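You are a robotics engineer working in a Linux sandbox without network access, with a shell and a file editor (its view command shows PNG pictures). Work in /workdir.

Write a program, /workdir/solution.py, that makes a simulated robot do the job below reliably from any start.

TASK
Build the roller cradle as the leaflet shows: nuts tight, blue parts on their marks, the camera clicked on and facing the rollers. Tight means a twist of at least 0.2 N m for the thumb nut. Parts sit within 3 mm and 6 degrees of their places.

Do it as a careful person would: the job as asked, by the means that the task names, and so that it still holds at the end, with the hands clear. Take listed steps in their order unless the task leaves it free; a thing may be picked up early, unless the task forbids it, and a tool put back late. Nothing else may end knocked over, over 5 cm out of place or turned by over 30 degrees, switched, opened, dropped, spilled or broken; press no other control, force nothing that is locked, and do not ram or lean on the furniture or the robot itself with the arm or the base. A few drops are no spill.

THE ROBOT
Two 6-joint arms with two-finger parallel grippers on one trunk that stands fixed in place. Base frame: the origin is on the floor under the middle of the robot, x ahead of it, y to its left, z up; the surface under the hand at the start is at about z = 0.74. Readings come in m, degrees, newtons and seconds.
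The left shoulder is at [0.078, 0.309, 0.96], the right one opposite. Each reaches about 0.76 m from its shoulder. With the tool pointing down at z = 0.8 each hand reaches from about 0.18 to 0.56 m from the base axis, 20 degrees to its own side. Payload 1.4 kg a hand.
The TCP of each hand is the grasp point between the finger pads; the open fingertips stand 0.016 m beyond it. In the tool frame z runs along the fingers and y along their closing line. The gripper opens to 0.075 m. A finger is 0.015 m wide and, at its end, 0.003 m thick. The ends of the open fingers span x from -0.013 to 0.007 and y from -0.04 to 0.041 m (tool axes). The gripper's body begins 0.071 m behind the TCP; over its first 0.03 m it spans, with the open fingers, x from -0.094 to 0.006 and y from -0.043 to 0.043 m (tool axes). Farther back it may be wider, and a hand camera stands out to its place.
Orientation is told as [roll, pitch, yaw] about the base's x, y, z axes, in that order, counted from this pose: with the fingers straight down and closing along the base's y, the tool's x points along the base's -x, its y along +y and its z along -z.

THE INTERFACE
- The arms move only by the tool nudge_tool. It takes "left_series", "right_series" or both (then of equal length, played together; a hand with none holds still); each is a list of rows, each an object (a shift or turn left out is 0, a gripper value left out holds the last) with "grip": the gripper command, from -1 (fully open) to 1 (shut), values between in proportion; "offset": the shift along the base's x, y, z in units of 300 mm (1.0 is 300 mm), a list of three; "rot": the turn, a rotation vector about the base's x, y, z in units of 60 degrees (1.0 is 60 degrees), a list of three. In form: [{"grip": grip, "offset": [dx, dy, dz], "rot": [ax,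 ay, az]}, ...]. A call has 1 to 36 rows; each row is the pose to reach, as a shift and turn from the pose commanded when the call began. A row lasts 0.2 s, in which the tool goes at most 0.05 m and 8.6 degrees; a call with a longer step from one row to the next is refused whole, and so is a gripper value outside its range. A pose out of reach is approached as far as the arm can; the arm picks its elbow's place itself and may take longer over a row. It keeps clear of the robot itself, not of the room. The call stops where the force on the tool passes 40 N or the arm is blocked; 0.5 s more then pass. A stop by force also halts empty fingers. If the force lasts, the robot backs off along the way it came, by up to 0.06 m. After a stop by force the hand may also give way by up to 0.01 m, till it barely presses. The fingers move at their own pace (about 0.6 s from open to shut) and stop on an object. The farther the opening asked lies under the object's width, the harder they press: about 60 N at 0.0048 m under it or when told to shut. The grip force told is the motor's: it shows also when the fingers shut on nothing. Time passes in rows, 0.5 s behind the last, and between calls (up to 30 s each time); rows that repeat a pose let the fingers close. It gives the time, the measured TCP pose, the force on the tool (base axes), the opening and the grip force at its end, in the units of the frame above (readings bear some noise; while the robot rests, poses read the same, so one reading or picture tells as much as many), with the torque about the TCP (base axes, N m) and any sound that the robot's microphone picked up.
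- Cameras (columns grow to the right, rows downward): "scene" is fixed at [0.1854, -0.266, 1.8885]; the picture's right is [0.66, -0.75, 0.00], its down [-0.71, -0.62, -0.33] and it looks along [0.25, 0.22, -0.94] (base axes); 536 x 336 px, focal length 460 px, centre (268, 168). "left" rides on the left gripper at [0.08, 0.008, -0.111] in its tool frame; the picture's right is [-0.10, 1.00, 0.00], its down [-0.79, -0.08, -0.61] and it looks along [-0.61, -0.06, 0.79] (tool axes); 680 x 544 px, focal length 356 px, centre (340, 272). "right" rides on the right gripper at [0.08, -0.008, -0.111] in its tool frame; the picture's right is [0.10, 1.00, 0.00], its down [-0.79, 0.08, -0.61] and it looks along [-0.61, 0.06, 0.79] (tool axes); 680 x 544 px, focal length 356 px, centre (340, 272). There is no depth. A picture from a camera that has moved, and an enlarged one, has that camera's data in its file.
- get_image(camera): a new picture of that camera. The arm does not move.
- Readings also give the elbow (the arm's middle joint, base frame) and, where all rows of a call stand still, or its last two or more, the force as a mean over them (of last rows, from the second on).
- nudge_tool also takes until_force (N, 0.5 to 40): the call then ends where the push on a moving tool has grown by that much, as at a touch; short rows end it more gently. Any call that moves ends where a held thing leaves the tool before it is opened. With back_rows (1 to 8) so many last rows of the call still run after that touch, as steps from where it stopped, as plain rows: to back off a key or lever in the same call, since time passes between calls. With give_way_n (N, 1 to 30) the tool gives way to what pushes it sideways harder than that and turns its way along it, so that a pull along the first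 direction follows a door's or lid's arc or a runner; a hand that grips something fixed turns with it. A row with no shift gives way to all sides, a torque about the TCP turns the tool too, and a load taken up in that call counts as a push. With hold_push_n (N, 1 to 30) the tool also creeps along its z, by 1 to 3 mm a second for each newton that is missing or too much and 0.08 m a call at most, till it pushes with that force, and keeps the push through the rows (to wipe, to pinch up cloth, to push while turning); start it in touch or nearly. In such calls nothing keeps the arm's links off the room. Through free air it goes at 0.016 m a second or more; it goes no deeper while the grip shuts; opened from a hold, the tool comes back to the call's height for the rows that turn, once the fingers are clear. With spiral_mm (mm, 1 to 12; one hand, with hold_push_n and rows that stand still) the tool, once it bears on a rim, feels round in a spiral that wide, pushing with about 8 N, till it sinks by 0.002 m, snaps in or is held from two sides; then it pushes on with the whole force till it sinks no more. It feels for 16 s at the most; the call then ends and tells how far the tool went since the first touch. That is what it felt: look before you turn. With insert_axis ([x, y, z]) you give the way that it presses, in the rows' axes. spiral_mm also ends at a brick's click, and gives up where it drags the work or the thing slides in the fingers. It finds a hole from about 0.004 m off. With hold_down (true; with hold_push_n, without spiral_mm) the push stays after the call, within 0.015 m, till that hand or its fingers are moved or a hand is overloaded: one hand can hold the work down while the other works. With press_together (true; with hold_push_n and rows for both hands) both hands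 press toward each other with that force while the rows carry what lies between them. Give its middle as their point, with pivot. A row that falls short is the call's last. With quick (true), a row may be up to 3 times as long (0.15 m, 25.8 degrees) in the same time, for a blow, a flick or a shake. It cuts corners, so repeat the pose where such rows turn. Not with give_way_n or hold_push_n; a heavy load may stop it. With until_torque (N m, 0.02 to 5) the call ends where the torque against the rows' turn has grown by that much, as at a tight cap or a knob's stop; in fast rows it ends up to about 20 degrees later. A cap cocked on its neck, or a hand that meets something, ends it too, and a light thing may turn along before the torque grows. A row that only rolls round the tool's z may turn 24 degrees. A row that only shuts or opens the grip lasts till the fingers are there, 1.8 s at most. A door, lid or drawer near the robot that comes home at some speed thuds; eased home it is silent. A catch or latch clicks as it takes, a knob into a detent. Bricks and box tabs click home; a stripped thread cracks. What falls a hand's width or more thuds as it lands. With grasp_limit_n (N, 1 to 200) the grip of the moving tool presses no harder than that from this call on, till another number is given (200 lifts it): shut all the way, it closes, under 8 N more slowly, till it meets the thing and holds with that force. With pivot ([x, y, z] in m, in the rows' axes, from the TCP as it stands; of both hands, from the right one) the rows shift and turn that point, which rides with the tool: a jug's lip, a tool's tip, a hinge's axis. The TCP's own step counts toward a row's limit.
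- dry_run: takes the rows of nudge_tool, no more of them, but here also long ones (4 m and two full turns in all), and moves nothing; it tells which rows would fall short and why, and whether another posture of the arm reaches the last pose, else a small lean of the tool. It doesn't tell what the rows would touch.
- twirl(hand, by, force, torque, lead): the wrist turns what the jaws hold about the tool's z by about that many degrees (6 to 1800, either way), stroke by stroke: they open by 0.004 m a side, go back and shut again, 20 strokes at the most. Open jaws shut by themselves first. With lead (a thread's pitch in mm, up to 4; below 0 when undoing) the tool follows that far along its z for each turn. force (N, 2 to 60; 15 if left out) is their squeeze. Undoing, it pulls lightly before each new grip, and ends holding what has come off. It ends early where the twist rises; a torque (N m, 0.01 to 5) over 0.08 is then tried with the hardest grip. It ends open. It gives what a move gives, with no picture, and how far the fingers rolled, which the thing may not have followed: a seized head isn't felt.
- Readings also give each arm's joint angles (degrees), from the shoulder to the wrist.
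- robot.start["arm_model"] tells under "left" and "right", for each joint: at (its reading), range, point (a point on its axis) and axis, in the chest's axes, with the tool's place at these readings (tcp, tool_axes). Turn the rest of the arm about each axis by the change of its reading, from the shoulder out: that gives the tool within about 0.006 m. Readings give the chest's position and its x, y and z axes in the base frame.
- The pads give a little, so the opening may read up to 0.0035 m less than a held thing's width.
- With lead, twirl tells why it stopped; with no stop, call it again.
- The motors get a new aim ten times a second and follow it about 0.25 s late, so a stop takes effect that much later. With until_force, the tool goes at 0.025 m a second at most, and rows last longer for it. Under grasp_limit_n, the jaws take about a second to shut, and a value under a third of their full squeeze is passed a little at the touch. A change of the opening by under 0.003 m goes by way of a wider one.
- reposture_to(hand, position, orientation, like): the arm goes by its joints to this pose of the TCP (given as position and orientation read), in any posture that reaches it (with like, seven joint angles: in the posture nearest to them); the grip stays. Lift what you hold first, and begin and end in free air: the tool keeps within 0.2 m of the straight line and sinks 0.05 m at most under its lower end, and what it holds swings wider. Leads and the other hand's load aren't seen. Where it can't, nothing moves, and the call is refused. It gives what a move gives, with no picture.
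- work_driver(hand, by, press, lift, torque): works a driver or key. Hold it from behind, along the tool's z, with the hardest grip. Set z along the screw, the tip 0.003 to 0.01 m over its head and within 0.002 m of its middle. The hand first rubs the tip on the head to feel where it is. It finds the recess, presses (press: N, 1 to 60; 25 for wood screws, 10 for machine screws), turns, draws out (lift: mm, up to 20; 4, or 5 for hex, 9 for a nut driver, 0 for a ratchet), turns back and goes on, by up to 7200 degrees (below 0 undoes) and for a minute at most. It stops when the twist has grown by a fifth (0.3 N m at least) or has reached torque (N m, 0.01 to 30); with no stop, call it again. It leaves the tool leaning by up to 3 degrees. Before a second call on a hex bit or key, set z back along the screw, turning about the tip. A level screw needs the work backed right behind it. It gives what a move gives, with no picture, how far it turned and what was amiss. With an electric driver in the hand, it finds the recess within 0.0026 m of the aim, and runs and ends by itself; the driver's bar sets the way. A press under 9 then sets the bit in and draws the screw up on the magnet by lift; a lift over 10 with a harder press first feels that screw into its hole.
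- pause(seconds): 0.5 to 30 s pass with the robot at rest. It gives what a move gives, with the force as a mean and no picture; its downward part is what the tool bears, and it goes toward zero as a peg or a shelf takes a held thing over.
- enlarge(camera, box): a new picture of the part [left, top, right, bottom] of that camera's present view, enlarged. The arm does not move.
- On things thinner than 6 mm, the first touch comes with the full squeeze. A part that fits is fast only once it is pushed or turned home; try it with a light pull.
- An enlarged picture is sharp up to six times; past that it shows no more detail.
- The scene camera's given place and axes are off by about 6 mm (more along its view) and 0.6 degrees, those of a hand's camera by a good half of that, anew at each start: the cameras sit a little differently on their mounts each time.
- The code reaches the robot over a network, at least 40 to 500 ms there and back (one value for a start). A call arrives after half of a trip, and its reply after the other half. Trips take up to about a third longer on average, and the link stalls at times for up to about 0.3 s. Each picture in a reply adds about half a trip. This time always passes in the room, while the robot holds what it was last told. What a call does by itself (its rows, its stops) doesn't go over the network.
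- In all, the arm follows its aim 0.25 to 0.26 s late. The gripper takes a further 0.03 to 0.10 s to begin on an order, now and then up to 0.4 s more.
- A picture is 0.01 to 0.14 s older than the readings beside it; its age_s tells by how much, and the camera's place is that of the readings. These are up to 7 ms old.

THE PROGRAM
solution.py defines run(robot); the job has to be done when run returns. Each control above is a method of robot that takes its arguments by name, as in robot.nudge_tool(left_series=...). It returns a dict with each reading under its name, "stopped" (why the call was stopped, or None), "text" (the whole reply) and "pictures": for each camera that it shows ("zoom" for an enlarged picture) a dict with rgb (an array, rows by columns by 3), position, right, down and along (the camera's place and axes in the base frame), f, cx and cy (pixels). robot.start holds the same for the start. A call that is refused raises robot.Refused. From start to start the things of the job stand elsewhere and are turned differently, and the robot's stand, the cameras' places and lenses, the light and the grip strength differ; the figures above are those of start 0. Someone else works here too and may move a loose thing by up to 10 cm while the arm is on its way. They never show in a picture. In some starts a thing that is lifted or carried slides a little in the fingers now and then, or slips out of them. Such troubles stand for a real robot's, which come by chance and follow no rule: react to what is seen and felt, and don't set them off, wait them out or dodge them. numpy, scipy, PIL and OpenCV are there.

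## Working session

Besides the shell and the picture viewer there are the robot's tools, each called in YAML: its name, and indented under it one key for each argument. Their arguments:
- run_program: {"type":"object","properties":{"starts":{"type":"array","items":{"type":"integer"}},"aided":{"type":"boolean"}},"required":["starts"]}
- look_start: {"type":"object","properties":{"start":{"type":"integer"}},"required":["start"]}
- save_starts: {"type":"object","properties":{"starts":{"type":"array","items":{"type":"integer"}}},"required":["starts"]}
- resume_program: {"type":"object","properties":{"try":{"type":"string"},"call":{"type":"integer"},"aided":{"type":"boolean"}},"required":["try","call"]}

Start 0 reads:
t: 0.0
left_position: [0.2802, 0.4406, 0.9628]
left_orientation: [0.7, 0.4, 0.3]
left_force: [0.7, 0.7, 0.0]
left_ft_torque: [0.02, -0.02, -0.01]
left_finger_gap: 0.0749
left_gripper_force: 0.1
left_joint angles: [-27.6, 6.1, 0.0, 102.2, 71.7, 90.8, -27.3]
left_elbow: [0.1032, 0.322, 1.223]
right_position: [0.2894, -0.1656, 0.9965]
right_orientation: [0.7, 0.0, 0.0]
right_force: [0.5, -0.6, -0.6]
right_ft_torque: [0.01, 0.03, 0.0]
right_finger_gap: 0.0749
right_gripper_force: 0.0
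right_joint angles: [25.9, 6.8, 0.0, 93.6, 79.2, 89.4, 25.8]
right_elbow: [0.1059, -0.278, 1.2222]
chest position: [-0.0001, 0.0001, 0.9601]
chest axes: [[1.0, -0.0002, 0.0], [0.0002, 1.0, 0.0], [0.0, 0.0, 1.0]]
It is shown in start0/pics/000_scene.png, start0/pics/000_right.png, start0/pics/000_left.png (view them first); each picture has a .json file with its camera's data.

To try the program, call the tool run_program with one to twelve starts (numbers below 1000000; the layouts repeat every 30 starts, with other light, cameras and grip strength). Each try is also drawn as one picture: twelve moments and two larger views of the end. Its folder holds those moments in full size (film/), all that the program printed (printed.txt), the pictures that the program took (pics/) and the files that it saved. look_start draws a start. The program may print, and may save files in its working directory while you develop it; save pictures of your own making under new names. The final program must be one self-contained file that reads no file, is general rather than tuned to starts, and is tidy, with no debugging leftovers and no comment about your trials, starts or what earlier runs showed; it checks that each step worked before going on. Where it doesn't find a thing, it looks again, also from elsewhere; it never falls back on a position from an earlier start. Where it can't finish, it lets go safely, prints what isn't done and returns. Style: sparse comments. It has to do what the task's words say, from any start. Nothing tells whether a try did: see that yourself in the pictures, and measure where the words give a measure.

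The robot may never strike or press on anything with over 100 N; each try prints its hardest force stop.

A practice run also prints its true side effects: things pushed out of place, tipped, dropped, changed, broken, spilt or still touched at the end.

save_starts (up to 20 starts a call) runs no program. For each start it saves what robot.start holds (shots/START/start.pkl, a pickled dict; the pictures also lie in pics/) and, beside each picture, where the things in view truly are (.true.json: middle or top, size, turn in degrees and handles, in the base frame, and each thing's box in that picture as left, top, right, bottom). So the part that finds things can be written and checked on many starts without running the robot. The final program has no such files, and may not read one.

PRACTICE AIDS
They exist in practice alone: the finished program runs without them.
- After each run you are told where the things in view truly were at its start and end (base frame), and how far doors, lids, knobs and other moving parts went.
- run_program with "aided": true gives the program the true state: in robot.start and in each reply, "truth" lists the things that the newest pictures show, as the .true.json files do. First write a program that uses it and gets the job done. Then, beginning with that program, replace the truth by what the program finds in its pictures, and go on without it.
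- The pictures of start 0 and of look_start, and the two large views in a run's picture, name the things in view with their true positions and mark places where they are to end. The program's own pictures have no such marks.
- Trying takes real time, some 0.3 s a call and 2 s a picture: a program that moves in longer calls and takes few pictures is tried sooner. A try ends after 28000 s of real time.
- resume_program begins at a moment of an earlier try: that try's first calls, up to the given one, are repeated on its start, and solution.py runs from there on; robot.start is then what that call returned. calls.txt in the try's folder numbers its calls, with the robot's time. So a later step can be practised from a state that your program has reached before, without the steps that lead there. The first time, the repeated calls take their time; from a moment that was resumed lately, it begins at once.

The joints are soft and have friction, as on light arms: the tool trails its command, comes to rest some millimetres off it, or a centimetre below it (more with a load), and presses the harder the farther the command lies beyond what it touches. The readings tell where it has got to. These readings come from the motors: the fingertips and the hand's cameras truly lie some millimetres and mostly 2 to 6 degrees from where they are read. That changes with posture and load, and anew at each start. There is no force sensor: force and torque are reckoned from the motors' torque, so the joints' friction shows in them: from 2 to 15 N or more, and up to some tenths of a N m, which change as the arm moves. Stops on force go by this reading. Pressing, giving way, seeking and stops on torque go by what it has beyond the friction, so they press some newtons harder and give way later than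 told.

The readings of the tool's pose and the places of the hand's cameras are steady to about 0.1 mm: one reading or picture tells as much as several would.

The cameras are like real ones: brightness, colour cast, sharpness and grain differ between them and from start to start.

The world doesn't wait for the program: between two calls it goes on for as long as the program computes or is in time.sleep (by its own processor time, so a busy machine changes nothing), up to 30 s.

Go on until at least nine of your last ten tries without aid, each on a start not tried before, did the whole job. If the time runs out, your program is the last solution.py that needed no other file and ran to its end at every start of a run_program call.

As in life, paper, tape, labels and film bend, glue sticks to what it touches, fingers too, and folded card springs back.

```bash
cd /workdir && ls -laR . | head -50 && cat start0/pics/*.json
```

```text
.:
total 16
drwxr-xr-x  4 agent agent 4096 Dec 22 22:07 .
drwxr-xr-x 22 root  root  4096 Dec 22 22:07 ..
drwxr-xr-x  2 agent agent 4096 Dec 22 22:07 pics
drwxr-xr-x  3 agent agent 4096 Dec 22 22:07 start0

./pics:
total 8
drwxr-xr-x 2 agent agent 4096 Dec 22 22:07 .
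drwxr-xr-x 4 agent agent 4096 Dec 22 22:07 ..

./start0:
total 12
drwxr-xr-x 3 agent agent 4096 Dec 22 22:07 .
drwxr-xr-x 4 agent agent 4096 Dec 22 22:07 ..
drwxr-xr-x 2 agent agent 4096 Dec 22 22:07 pics

./start0/pics:
total 1172
drwxr-xr-x 2 agent agent   4096 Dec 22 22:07 .
drwxr-xr-x 3 agent agent   4096 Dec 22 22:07 ..
-rw-r--r-- 1 agent agent    197 Jan  1  1970 000_left.json
-rw-r--r-- 1 agent agent 474925 Jan  1  1970 000_left.png
-rw-r--r-- 1 agent agent    196 Jan  1  1970 000_right.json
-rw-r--r-- 1 agent agent 430921 Jan  1  1970 000_right.png
-rw-r--r-- 1 agent agent    197 Jan  1  1970 000_scene.json
-rw-r--r-- 1 agent agent 269027 Jan  1  1970 000_scene.png
{"position": [0.2004, 0.4466, 1.074], "right": [0.0925, 0.9956, 0.0113], "down": [0.7908, -0.0803, 0.6067], "along": [0.605, -0.0472, -0.7948], "f": 355.6, "cx": 340.0, "cy": 272.0, "age_s": 0.049}{"position": [0.2093, -0.1749, 1.1071], "right": [-0.0975, 0.9952, 0.0126], "down": [0.786, 0.0692, 0.6143], "along": [0.6104, 0.0698, -0.789], "f": 355.6, "cx": 340.0, "cy": 272.0, "age_s": 0.05}{"position": [0.1854, -0.266, 1.8885], "right": [0.6606, -0.7507, 0.0], "down": [-0.7087, -0.6236, -0.3299], "along": [0.2477, 0.2179, -0.944], "f": 460.5, "cx": 268.0, "cy": 168.0, "age_s": 0.037}
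```

View /workdir/start0/pics/000_scene.png

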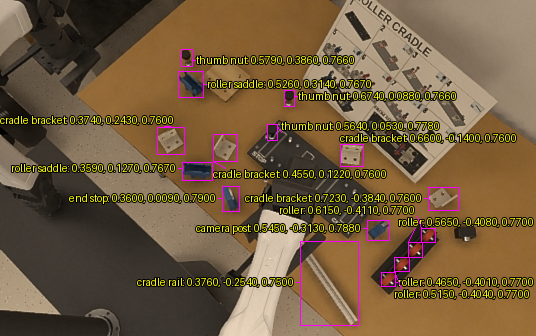

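View /workdir/start0/pics/000_right.png

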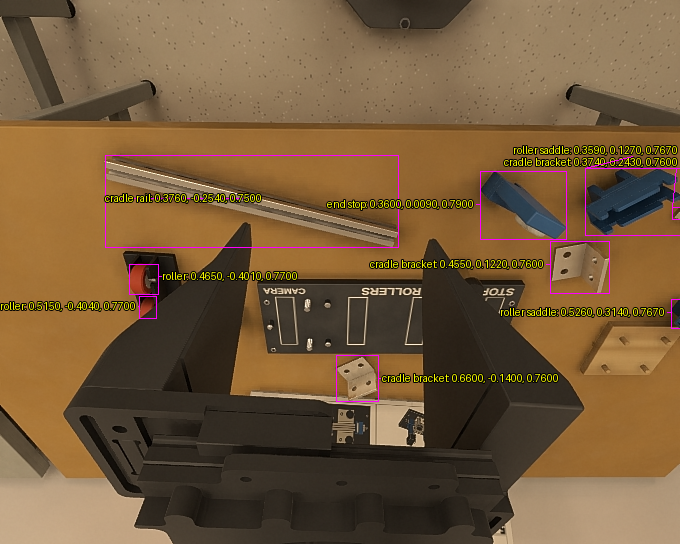

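View /workdir/start0/pics/000_left.png

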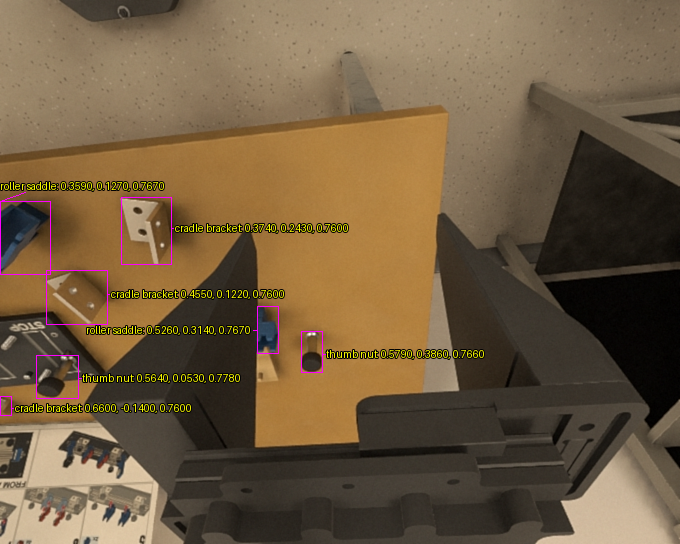

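save_starts:
  starts: [0,1,2,3,4,5,6,7,8,9,10,11,12,13,14,15,16,17,18,19]

```text
shots/0: start.pkl, pics/000_scene.true.json, pics/000_right.true.json, pics/000_left.true.json
shots/1: start.pkl, pics/000_scene.true.json, pics/000_right.true.json, pics/000_left.true.json
shots/2: start.pkl, pics/000_scene.true.json, pics/000_right.true.json, pics/000_left.true.json
shots/3: start.pkl, pics/000_scene.true.json, pics/000_right.true.json, pics/000_left.true.json
shots/4: start.pkl, pics/000_scene.true.json, pics/000_right.true.json, pics/000_left.true.json
shots/5: start.pkl, pics/000_scene.true.json, pics/000_right.true.json, pics/000_left.true.json
shots/6: start.pkl, pics/000_scene.true.json, pics/000_right.true.json, pics/000_left.true.json
shots/7: start.pkl, pics/000_scene.true.json, pics/000_right.true.json, pics/000_left.true.json
shots/8: start.pkl, pics/000_scene.true.json, pics/000_right.true.json, pics/000_left.true.json
shots/9: start.pkl, pics/000_scene.true.json, pics/000_right.true.json, pics/000_left.true.json
shots/10: start.pkl, pics/000_scene.true.json, pics/000_right.true.json, pics/000_left.true.json
shots/11: start.pkl, pics/000_scene.true.json, pics/000_right.true.json, pics/000_left.true.json
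shots/12: start.pkl, pics/000_scene.true.json, pics/000_right.true.json, pics/000_left.true.json
shots/13: start.pkl, pics/000_scene.true.json, pics/000_right.true.json, pics/000_left.true.json
shots/14: start.pkl, pics/000_scene.true.json, pics/000_right.true.json, pics/000_left.true.json
shots/15: start.pkl, pics/000_scene.true.json, pics/000_right.true.json, pics/000_left.true.json
shots/16: start.pkl, pics/000_scene.true.json, pics/000_right.true.json, pics/000_left.true.json
shots/17: start.pkl, pics/000_scene.true.json, pics/000_right.true.json, pics/000_left.true.json
shots/18: start.pkl, pics/000_scene.true.json, pics/000_right.true.json, pics/000_left.true.json
shots/19: start.pkl, pics/000_scene.true.json, pics/000_right.true.json, pics/000_left.true.json
```

```bash
cd /workdir && ls -R shots | head -30; ls pics | head; cat shots/0/*/*scene*.true.json shots/0/*scene*.true.json; nproc; free -g; python3 -c "import cv2, scipy, numpy, sys; print(cv2.__version__, scipy.__version__, numpy.__version__, sys.version)"; pip list 2>/dev/null
```

```text
shots:
0
1
10
11
12
13
14
15
16
17
18
19
2
3
4
5
6
7
8
9

shots/0:
pics
start.pkl

shots/0/pics:
000_left.json
000_left.png
000_left.true.json
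{"time_s": 0.0, "things": [{"name": "cradle bracket", "centre": [0.374, 0.243, 0.76], "size": [0.05, 0.04, 0.04], "yaw": 165.0, "tilt": 0, "foot_top_z": [0.74, 0.78], "box": [157, 127, 184, 154]}, {"name": "cradle bracket", "centre": [0.455, 0.122, 0.76], "size": [0.05, 0.04, 0.04], "yaw": -167.0, "tilt": 0, "foot_top_z": [0.74, 0.78], "box": [213, 134, 237, 161]}, {"name": "cradle bracket", "centre": [0.66, -0.14, 0.76], "size": [0.05, 0.04, 0.04], "yaw": 124.0, "tilt": 0, "foot_top_z": [0.74, 0.78], "box": [340, 144, 363, 166]}, {"name": "cradle bracket", "centre": [0.723, -0.384, 0.76], "size": [0.05, 0.04, 0.04], "yaw": -15.0, "tilt": 0, "foot_top_z": [0.74, 0.78], "box": [428, 187, 458, 210]}, {"name": "cradle rail", "centre": [0.376, -0.254, 0.75], "size": [0.31, 0.02, 0.02], "yaw": -105.0, "tilt": 0, "foot_top_z": [0.74, 0.76], "box": [300, 241, 358, 325]}, {"name": "roller saddle", "centre": [0.526, 0.314, 0.767], "size": [0.025, 0.07, 0.054], "yaw": 177.0, "tilt": 0, "foot_top_z": [0.74, 0.794], "box": [178, 71, 203, 97]}, {"name": "roller", "centre": [0.465, -0.401, 0.77], "size": [0.031, 0.036, 0.036], "yaw": -94.0, "tilt": 10, "foot_top_z": [0.749, 0.791], "box": [381, 272, 395, 286]}, {"name": "roller", "centre": [0.515, -0.404, 0.77], "size": [0.031, 0.036, 0.036], "yaw": -94.0, "tilt": 10, "foot_top_z": [0.749, 0.791], "box": [394, 257, 409, 271]}, {"name": "roller saddle", "centre": [0.359, 0.127, 0.767], "size": [0.025, 0.07, 0.054], "yaw": -143.0, "tilt": 0, "foot_top_z": [0.74, 0.794], "box": [182, 162, 212, 180]}, {"name": "roller", "centre": [0.565, -0.408, 0.77], "size": [0.031, 0.036, 0.036], "yaw": -94.0, "tilt": 10, "foot_top_z": [0.749, 0.791], "box": [408, 242, 422, 257]}, {"name": "roller", "centre": [0.615, -0.411, 0.77], "size": [0.031, 0.036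, 0.036], "yaw": -94.0, "tilt": 10, "foot_top_z": [0.749, 0.791], "box": [421, 228, 435, 242]}, {"name": "end stop", "centre": [0.36, 0.009, 0.79], "size": [0.024, 0.036, 0.1], "yaw": -26.0, "tilt": 0, "foot_top_z": [0.74, 0.84], "box": [222, 186, 239, 211]}, {"name": "camera post", "centre": [0.545, -0.313, 0.788], "size": [0.024, 0.036, 0.096], "yaw": 77.0, "tilt": 0, "foot_top_z": [0.74, 0.836], "box": [367, 220, 389, 240]}, {"name": "thumb nut", "centre": [0.579, 0.386, 0.766], "size": [0.027, 0.027, 0.052], "yaw": -156.0, "tilt": 0, "foot_top_z": [0.74, 0.792], "box": [181, 49, 192, 66]}, {"name": "thumb nut", "centre": [0.564, 0.053, 0.778], "size": [0.027, 0.027, 0.052], "yaw": 176.0, "tilt": 0, "foot_top_z": [0.752, 0.804], "box": [267, 124, 277, 140]}, {"name": "thumb nut", "centre": [0.674, 0.088, 0.766], "size": [0.027, 0.027, 0.052], "yaw": 94.0, "tilt": 0, "foot_top_z": [0.74, 0.792], "box": [284, 90, 294, 106]}]}2
               total        used        free      shared  buff/cache   available
Mem:               3           0           3           0           0           3
Swap:              0           0           0
4.12.0 1.16.1 2.3.5 3.13.15 (main, Aug  5 2026, 12:25:43) [GCC 15.3.0]cat: 'shots/0/*scene*.true.json': No such file or directory
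```

save_starts:
  starts: [20,21,22,23,24,25,26,27,28,29,30,31,32,33,34,35,36,37,38,39]

```text
shots/20: start.pkl, pics/000_scene.true.json, pics/000_right.true.json, pics/000_left.true.json
shots/21: start.pkl, pics/000_scene.true.json, pics/000_right.true.json, pics/000_left.true.json
shots/22: start.pkl, pics/000_scene.true.json, pics/000_right.true.json, pics/000_left.true.json
shots/23: start.pkl, pics/000_scene.true.json, pics/000_right.true.json, pics/000_left.true.json
shots/24: start.pkl, pics/000_scene.true.json, pics/000_right.true.json, pics/000_left.true.json
shots/25: start.pkl, pics/000_scene.true.json, pics/000_right.true.json, pics/000_left.true.json
shots/26: start.pkl, pics/000_scene.true.json, pics/000_right.true.json, pics/000_left.true.json
shots/27: start.pkl, pics/000_scene.true.json, pics/000_right.true.json, pics/000_left.true.json
shots/28: start.pkl, pics/000_scene.true.json, pics/000_right.true.json, pics/000_left.true.json
shots/29: start.pkl, pics/000_scene.true.json, pics/000_right.true.json, pics/000_left.true.json
shots/30: start.pkl, pics/000_scene.true.json, pics/000_right.true.json, pics/000_left.true.json
shots/31: start.pkl, pics/000_scene.true.json, pics/000_right.true.json, pics/000_left.true.json
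shots/32: start.pkl, pics/000_scene.true.json, pics/000_right.true.json, pics/000_left.true.json
shots/33: start.pkl, pics/000_scene.true.json, pics/000_right.true.json, pics/000_left.true.json
shots/34: start.pkl, pics/000_scene.true.json, pics/000_right.true.json, pics/000_left.true.json
shots/35: start.pkl, pics/000_scene.true.json, pics/000_right.true.json, pics/000_left.true.json
shots/36: start.pkl, pics/000_scene.true.json, pics/000_right.true.json, pics/000_left.true.json
shots/37: start.pkl, pics/000_scene.true.json, pics/000_right.true.json, pics/000_left.true.json
shots/38: start.pkl, pics/000_scene.true.json, pics/000_right.true.json, pics/000_left.true.json
shots/39: start.pkl, pics/000_scene.true.json, pics/000_right.true.json, pics/000_left.true.json
```

```bash
cd /workdir && mkdir -p v && python3 -c "
import pickle, numpy as np, cv2
for g in range(3):
    ims=[pickle.load(open(f'shots/{i}/start.pkl','rb'))['pictures']['scene']['rgb'] for i in range(g*12,g*12+12)]
    print([i.shape for i in ims])
    ims=[cv2.resize(i,(536,336)) for i in ims]
    M=np.vstack([np.hstack(ims[r*3:r*3+3]) for r in range(4)])
    cv2.imwrite(f'v/scenes{g}.png',M[...,::-1])
"; python3 -c "
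import pkgutil; print([m.name for m in pkgutil.iter_modules() if 'site-packages' in str(m.module_finder)])"
```

```text
[(336, 536, 3), (336, 536, 3), (336, 536, 3), (336, 536, 3), (336, 536, 3), (336, 536, 3), (336, 536, 3), (336, 536, 3), (336, 536, 3), (336, 536, 3), (336, 536, 3), (336, 536, 3)]
[(336, 536, 3), (336, 536, 3), (336, 536, 3), (336, 536, 3), (336, 536, 3), (336, 536, 3), (336, 536, 3), (336, 536, 3), (336, 536, 3), (336, 536, 3), (336, 536, 3), (336, 536, 3)]
[(336, 536, 3), (336, 536, 3), (336, 536, 3), (336, 536, 3), (336, 536, 3), (336, 536, 3), (336, 536, 3), (336, 536, 3), (336, 536, 3), (336, 536, 3), (336, 536, 3), (336, 536, 3)]
['OpenGL', 'PIL', 'absl', 'etils', 'fsspec', 'glfw', 'importlib_resources', 'mujoco', 'numpy', 'scipy', 'typing_extensions', 'zipp']
```

View /workdir/v/scenes0.png

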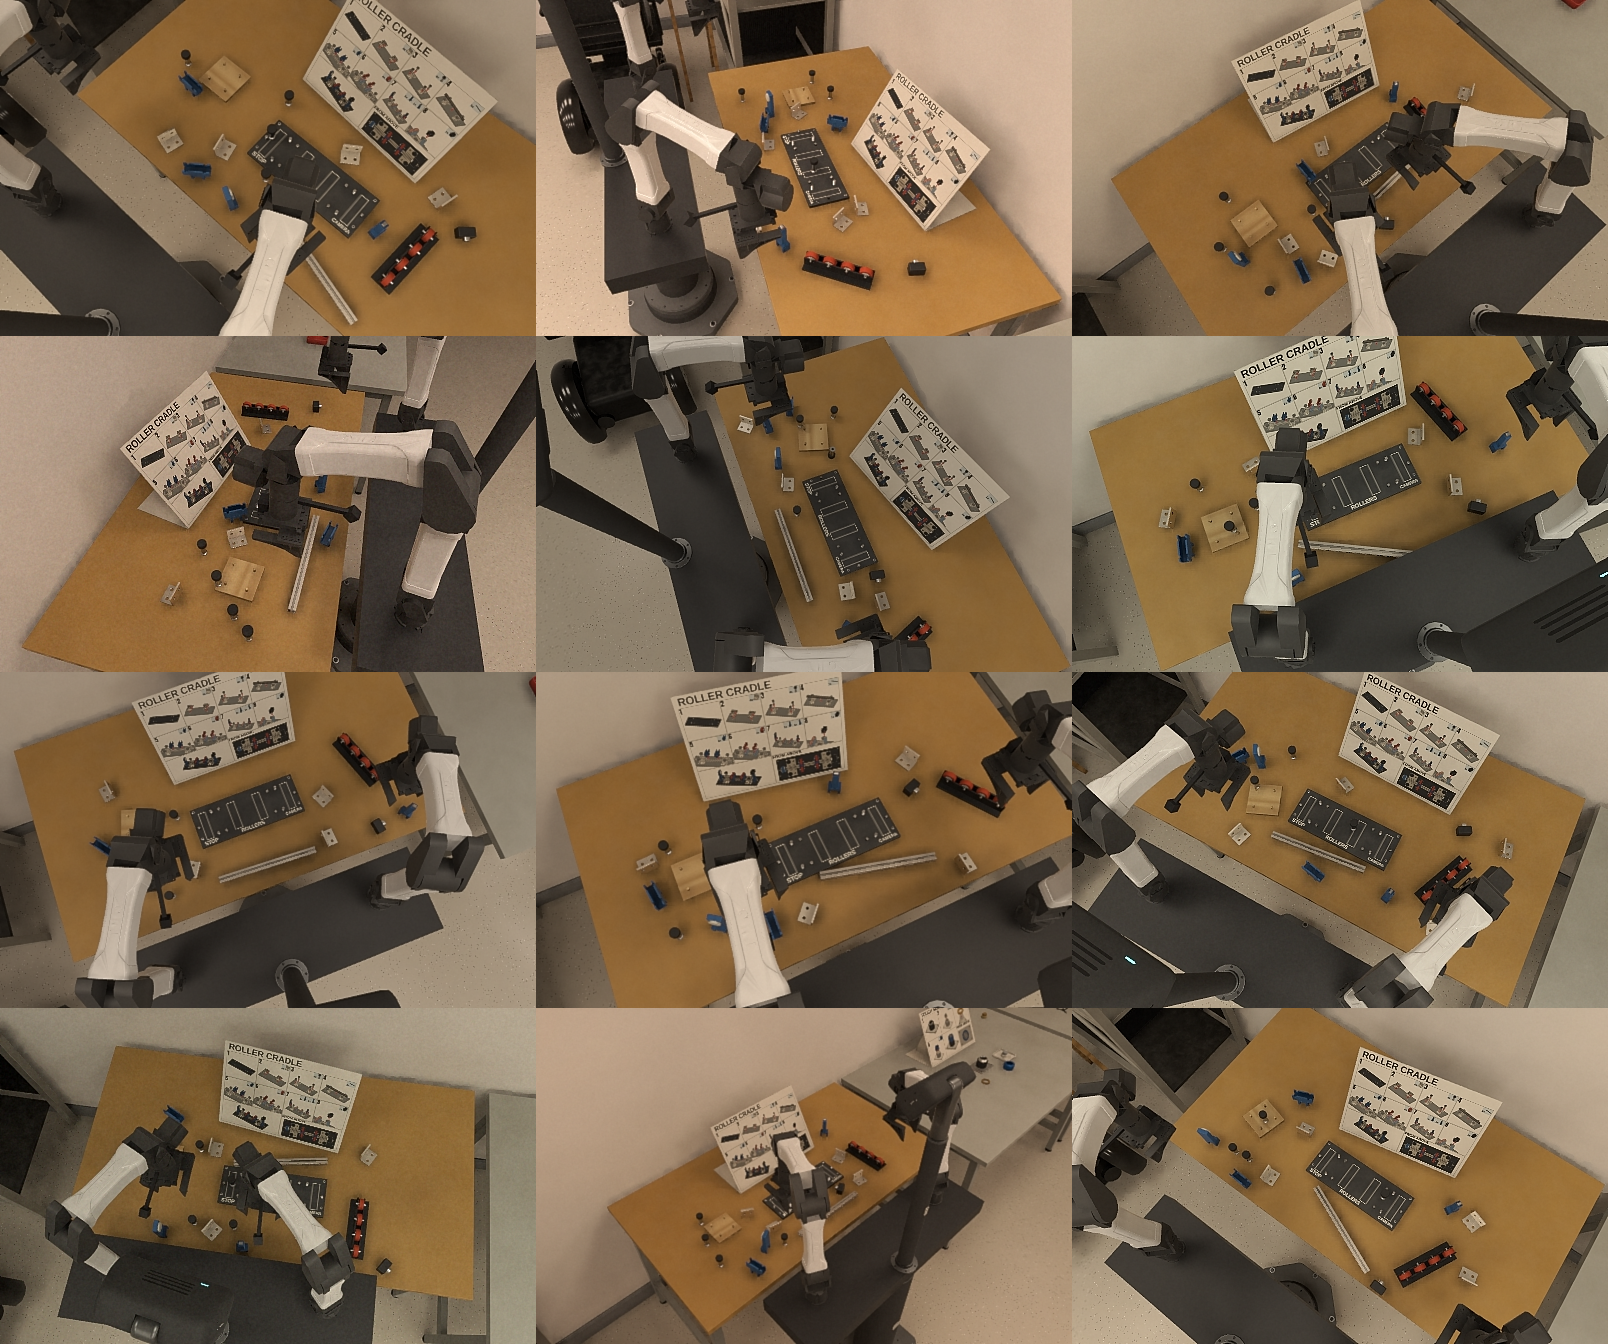

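```bash
cd /workdir && cat > solution.py <<'EOF'
import numpy as np, cv2
def run(robot):
    def z(n, cam, box):
        r = robot.enlarge(camera=cam, box=box)
        p = r['pictures']['zoom']
        print(n, {k:(v.shape if k=='rgb' else v) for k,v in p.items()})
        print(r['text'])
        cv2.imwrite(n+'.png', p['rgb'][...,::-1])
    z('leaf', 'scene', [130, 0, 320, 135])
    z('leaf1', 'scene', [135, 15, 225, 80])
    z('leaf2', 'scene', [215, 0, 315, 65])
    z('leaf3', 'scene', [145, 65, 240, 130])
    z('leaf4', 'scene', [225, 50, 315, 115])
    z('plate', 'scene', [220, 115, 380, 225])
    z('rack', 'scene', [350, 60, 490, 160])
    z('left', 'scene', [90, 160, 290, 290])
EOF
```

```text
(no output)
```

run_program:
  starts: [7]
  aided: true

```text
start 7: the program ran to its end; ended at 2 s after 8 calls; force stops 0; side effects: none; picture: runs/003_start7/film.png
truly, at the start (base frame, m): cradle bracket middle [0.594, 0.477, 0.76], turned -87.0 degrees; cradle bracket middle [0.298, 0.145, 0.76], turned -43.0 degrees; cradle bracket middle [0.247, -0.293, 0.76], turned -178.0 degrees; cradle bracket middle [0.587, -0.301, 0.76], turned 23.0 degrees; cradle rail middle [0.335, -0.075, 0.75], turned -104.0 degrees; roller saddle middle [0.49, 0.477, 0.767], turned 99.0 degrees; roller middle [0.357, -0.459, 0.77], turned -56.0 degrees; roller middle [0.398, -0.431, 0.77], turned -56.0 degrees; roller saddle middle [0.303, 0.237, 0.767], turned -93.0 degrees; roller middle [0.439, -0.403, 0.77], turned -56.0 degrees; roller middle [0.48, -0.374, 0.77], turned -56.0 degrees; end stop middle [0.357, 0.359, 0.79], turned 145.0 degrees; camera post middle [0.592, -0.071, 0.788], turned 150.0 degrees; thumb nut middle [0.575, 0.167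, 0.766], turned -111.0 degrees; thumb nut middle [0.607, 0.417, 0.766], turned -170.0 degrees; thumb nut middle [0.477, 0.24, 0.766], turned -173.0 degrees
truly, at the end (base frame, m): cradle bracket middle [0.594, 0.477, 0.76], turned -87.0 degrees; cradle bracket middle [0.298, 0.145, 0.76], turned -43.0 degrees; cradle bracket middle [0.247, -0.293, 0.76], turned -178.0 degrees; cradle bracket middle [0.587, -0.301, 0.76], turned 23.0 degrees; cradle rail middle [0.335, -0.075, 0.75], turned -104.0 degrees; roller saddle middle [0.49, 0.477, 0.767], turned 99.0 degrees; roller middle [0.357, -0.459, 0.77], turned -56.0 degrees; roller middle [0.398, -0.431, 0.77], turned -56.0 degrees; roller saddle middle [0.303, 0.237, 0.767], turned -93.0 degrees; roller middle [0.439, -0.403, 0.77], turned -56.0 degrees; roller middle [0.48, -0.374, 0.77], turned -56.0 degrees; end stop middle [0.357, 0.359, 0.79], turned 145.0 degrees; camera post middle [0.592, -0.071, 0.788], turned 150.0 degrees; thumb nut middle [0.575, 0.167, 0.766], turned -111.0 degrees; thumb nut middle [0.607, 0.417, 0.766], turned -170.0 degrees; thumb nut middle [0.477, 0.24, 0.766], turned -173.0 degrees
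leaf {'position': array([0.1035, 0.2459, 1.8464]), 'right': array([-0.4184, -0.9083,  0.    ]), 'down': array([-0.8492,  0.3912, -0.3548]), 'along': array([ 0.3223, -0.1485, -0.9349]), 'f': 1098.8, 'cx': 375.0, 'cy': 418.1, 'age_s': 0.059, 'rgb': (336, 536, 3)}
2.49 times; it has an f, cx and cy of its own
leaf1 {'position': array([0.1035, 0.2459, 1.8464]), 'right': array([-0.4184, -0.9083,  0.    ]), 'down': array([-0.8492,  0.3912, -0.3548]), 'along': array([ 0.3223, -0.1485, -0.9349]), 'f': 2282.1, 'cx': 722.9, 'cy': 790.9, 'age_s': 0.063, 'rgb': (336, 536, 3)}
5.17 times; it has an f, cx and cy of its own
leaf2 {'position': array([0.1035, 0.2459, 1.8464]), 'right': array([-0.4184, -0.9083,  0.    ]), 'down': array([-0.8492,  0.3912, -0.3548]), 'along': array([ 0.3223, -0.1485, -0.9349]), 'f': 2282.1, 'cx': 283.5, 'cy': 868.4, 'age_s': 0.086, 'rgb': (336, 536, 3)}
5.17 times; it has an f, cx and cy of its own
leaf3 {'position': array([0.1035, 0.2459, 1.8464]), 'right': array([-0.4184, -0.9083,  0.    ]), 'down': array([-0.8492,  0.3912, -0.3548]), 'along': array([ 0.3223, -0.1485, -0.9349]), 'f': 2282.1, 'cx': 658.3, 'cy': 532.4, 'age_s': 0.079, 'rgb': (336, 536, 3)}
5.17 times; it has an f, cx and cy of its own
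leaf4 {'position': array([0.1035, 0.2459, 1.8464]), 'right': array([-0.4184, -0.9083,  0.    ]), 'down': array([-0.8492,  0.3912, -0.3548]), 'along': array([ 0.3223, -0.1485, -0.9349]), 'f': 2282.1, 'cx': 257.7, 'cy': 610.0, 'age_s': 0.063, 'rgb': (336, 536, 3)}
5.17 times; it has an f, cx and cy of its own
plate {'position': array([0.1035, 0.2459, 1.8464]), 'right': array([-0.4184, -0.9083,  0.    ]), 'down': array([-0.8492,  0.3912, -0.3548]), 'along': array([ 0.3223, -0.1485, -0.9349]), 'f': 1348.5, 'cx': 170.3, 'cy': 161.9, 'age_s': 0.076, 'rgb': (336, 536, 3)}
3.05 times; it has an f, cx and cy of its own
rack {'position': array([0.1035, 0.2459, 1.8464]), 'right': array([-0.4184, -0.9083,  0.    ]), 'down': array([-0.8492,  0.3912, -0.3548]), 'along': array([ 0.3223, -0.1485, -0.9349]), 'f': 1483.3, 'cx': -242.7, 'cy': 362.9, 'age_s': 0.117, 'rgb': (336, 536, 3)}
3.36 times; it has an f, cx and cy of its own
left {'position': array([0.1035, 0.2459, 1.8464]), 'right': array([-0.4184, -0.9083,  0.    ]), 'down': array([-0.8492,  0.3912, -0.3548]), 'along': array([ 0.3223, -0.1485, -0.9349]), 'f': 1141.0, 'cx': 469.6, 'cy': 20.7, 'age_s': 0.08, 'rgb': (336, 536, 3)}
2.58 times; it has an f, cx and cy of its own
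```

```bash
cd /workdir && ls -R runs/003_start7 | head -60; cat > m.py <<'EOF'
import sys, cv2, numpy as np
# usage: m.py out cols scale files...
out, cols, sc = sys.argv[1], int(sys.argv[2]), float(sys.argv[3])
ims=[cv2.imread(f) for f in sys.argv[4:]]
ims=[cv2.resize(i,None,fx=sc,fy=sc,interpolation=cv2.INTER_CUBIC if sc>1 else cv2.INTER_AREA) for i in ims]
h=max(i.shape[0] for i in ims); w=max(i.shape[1] for i in ims)
rows=(len(ims)+cols-1)//cols
M=np.zeros((rows*h,cols*w,3),np.uint8)
for k,i in enumerate(ims):
    M[k//cols*h:k//cols*h+i.shape[0],k%cols*w:k%cols*w+i.shape[1]]=i
    cv2.putText(M,sys.argv[4+k].split('/')[-1][:-4],(k%cols*w+3,k//cols*h+12),0,0.45,(0,255,255),1)
cv2.imwrite(out,M)
EOF
cd runs/003_start7; python3 ../../m.py ../../v/a.png 2 1.6 leaf1.png leaf2.png leaf3.png leaf4.png;  python3 ../../m.py ../../v/b.png 2 1.6 leaf.png plate.png rack.png left.png
```

```text
runs/003_start7:
calls.txt
film
film.png
leaf.png
leaf1.png
leaf2.png
leaf3.png
leaf4.png
left.png
pics
plate.png
printed.txt
rack.png
solution.py

runs/003_start7/film:
00_0s.png
01_0s.png
02_0s.png
03_0s.png
04_0s.png
05_0s.png
06_2s.png
07_2s.png
08_2s.png
09_2s.png
10_2s.png
11_2s.png

runs/003_start7/pics:
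000_left.json
000_left.png
000_right.json
000_right.png
000_scene.json
000_scene.png
001_zoom.json
001_zoom.png
002_zoom.json
002_zoom.png
003_zoom.json
003_zoom.png
004_zoom.json
004_zoom.png
005_zoom.json
005_zoom.png
006_zoom.json
006_zoom.png
007_zoom.json
007_zoom.png
008_zoom.json
008_zoom.png
```

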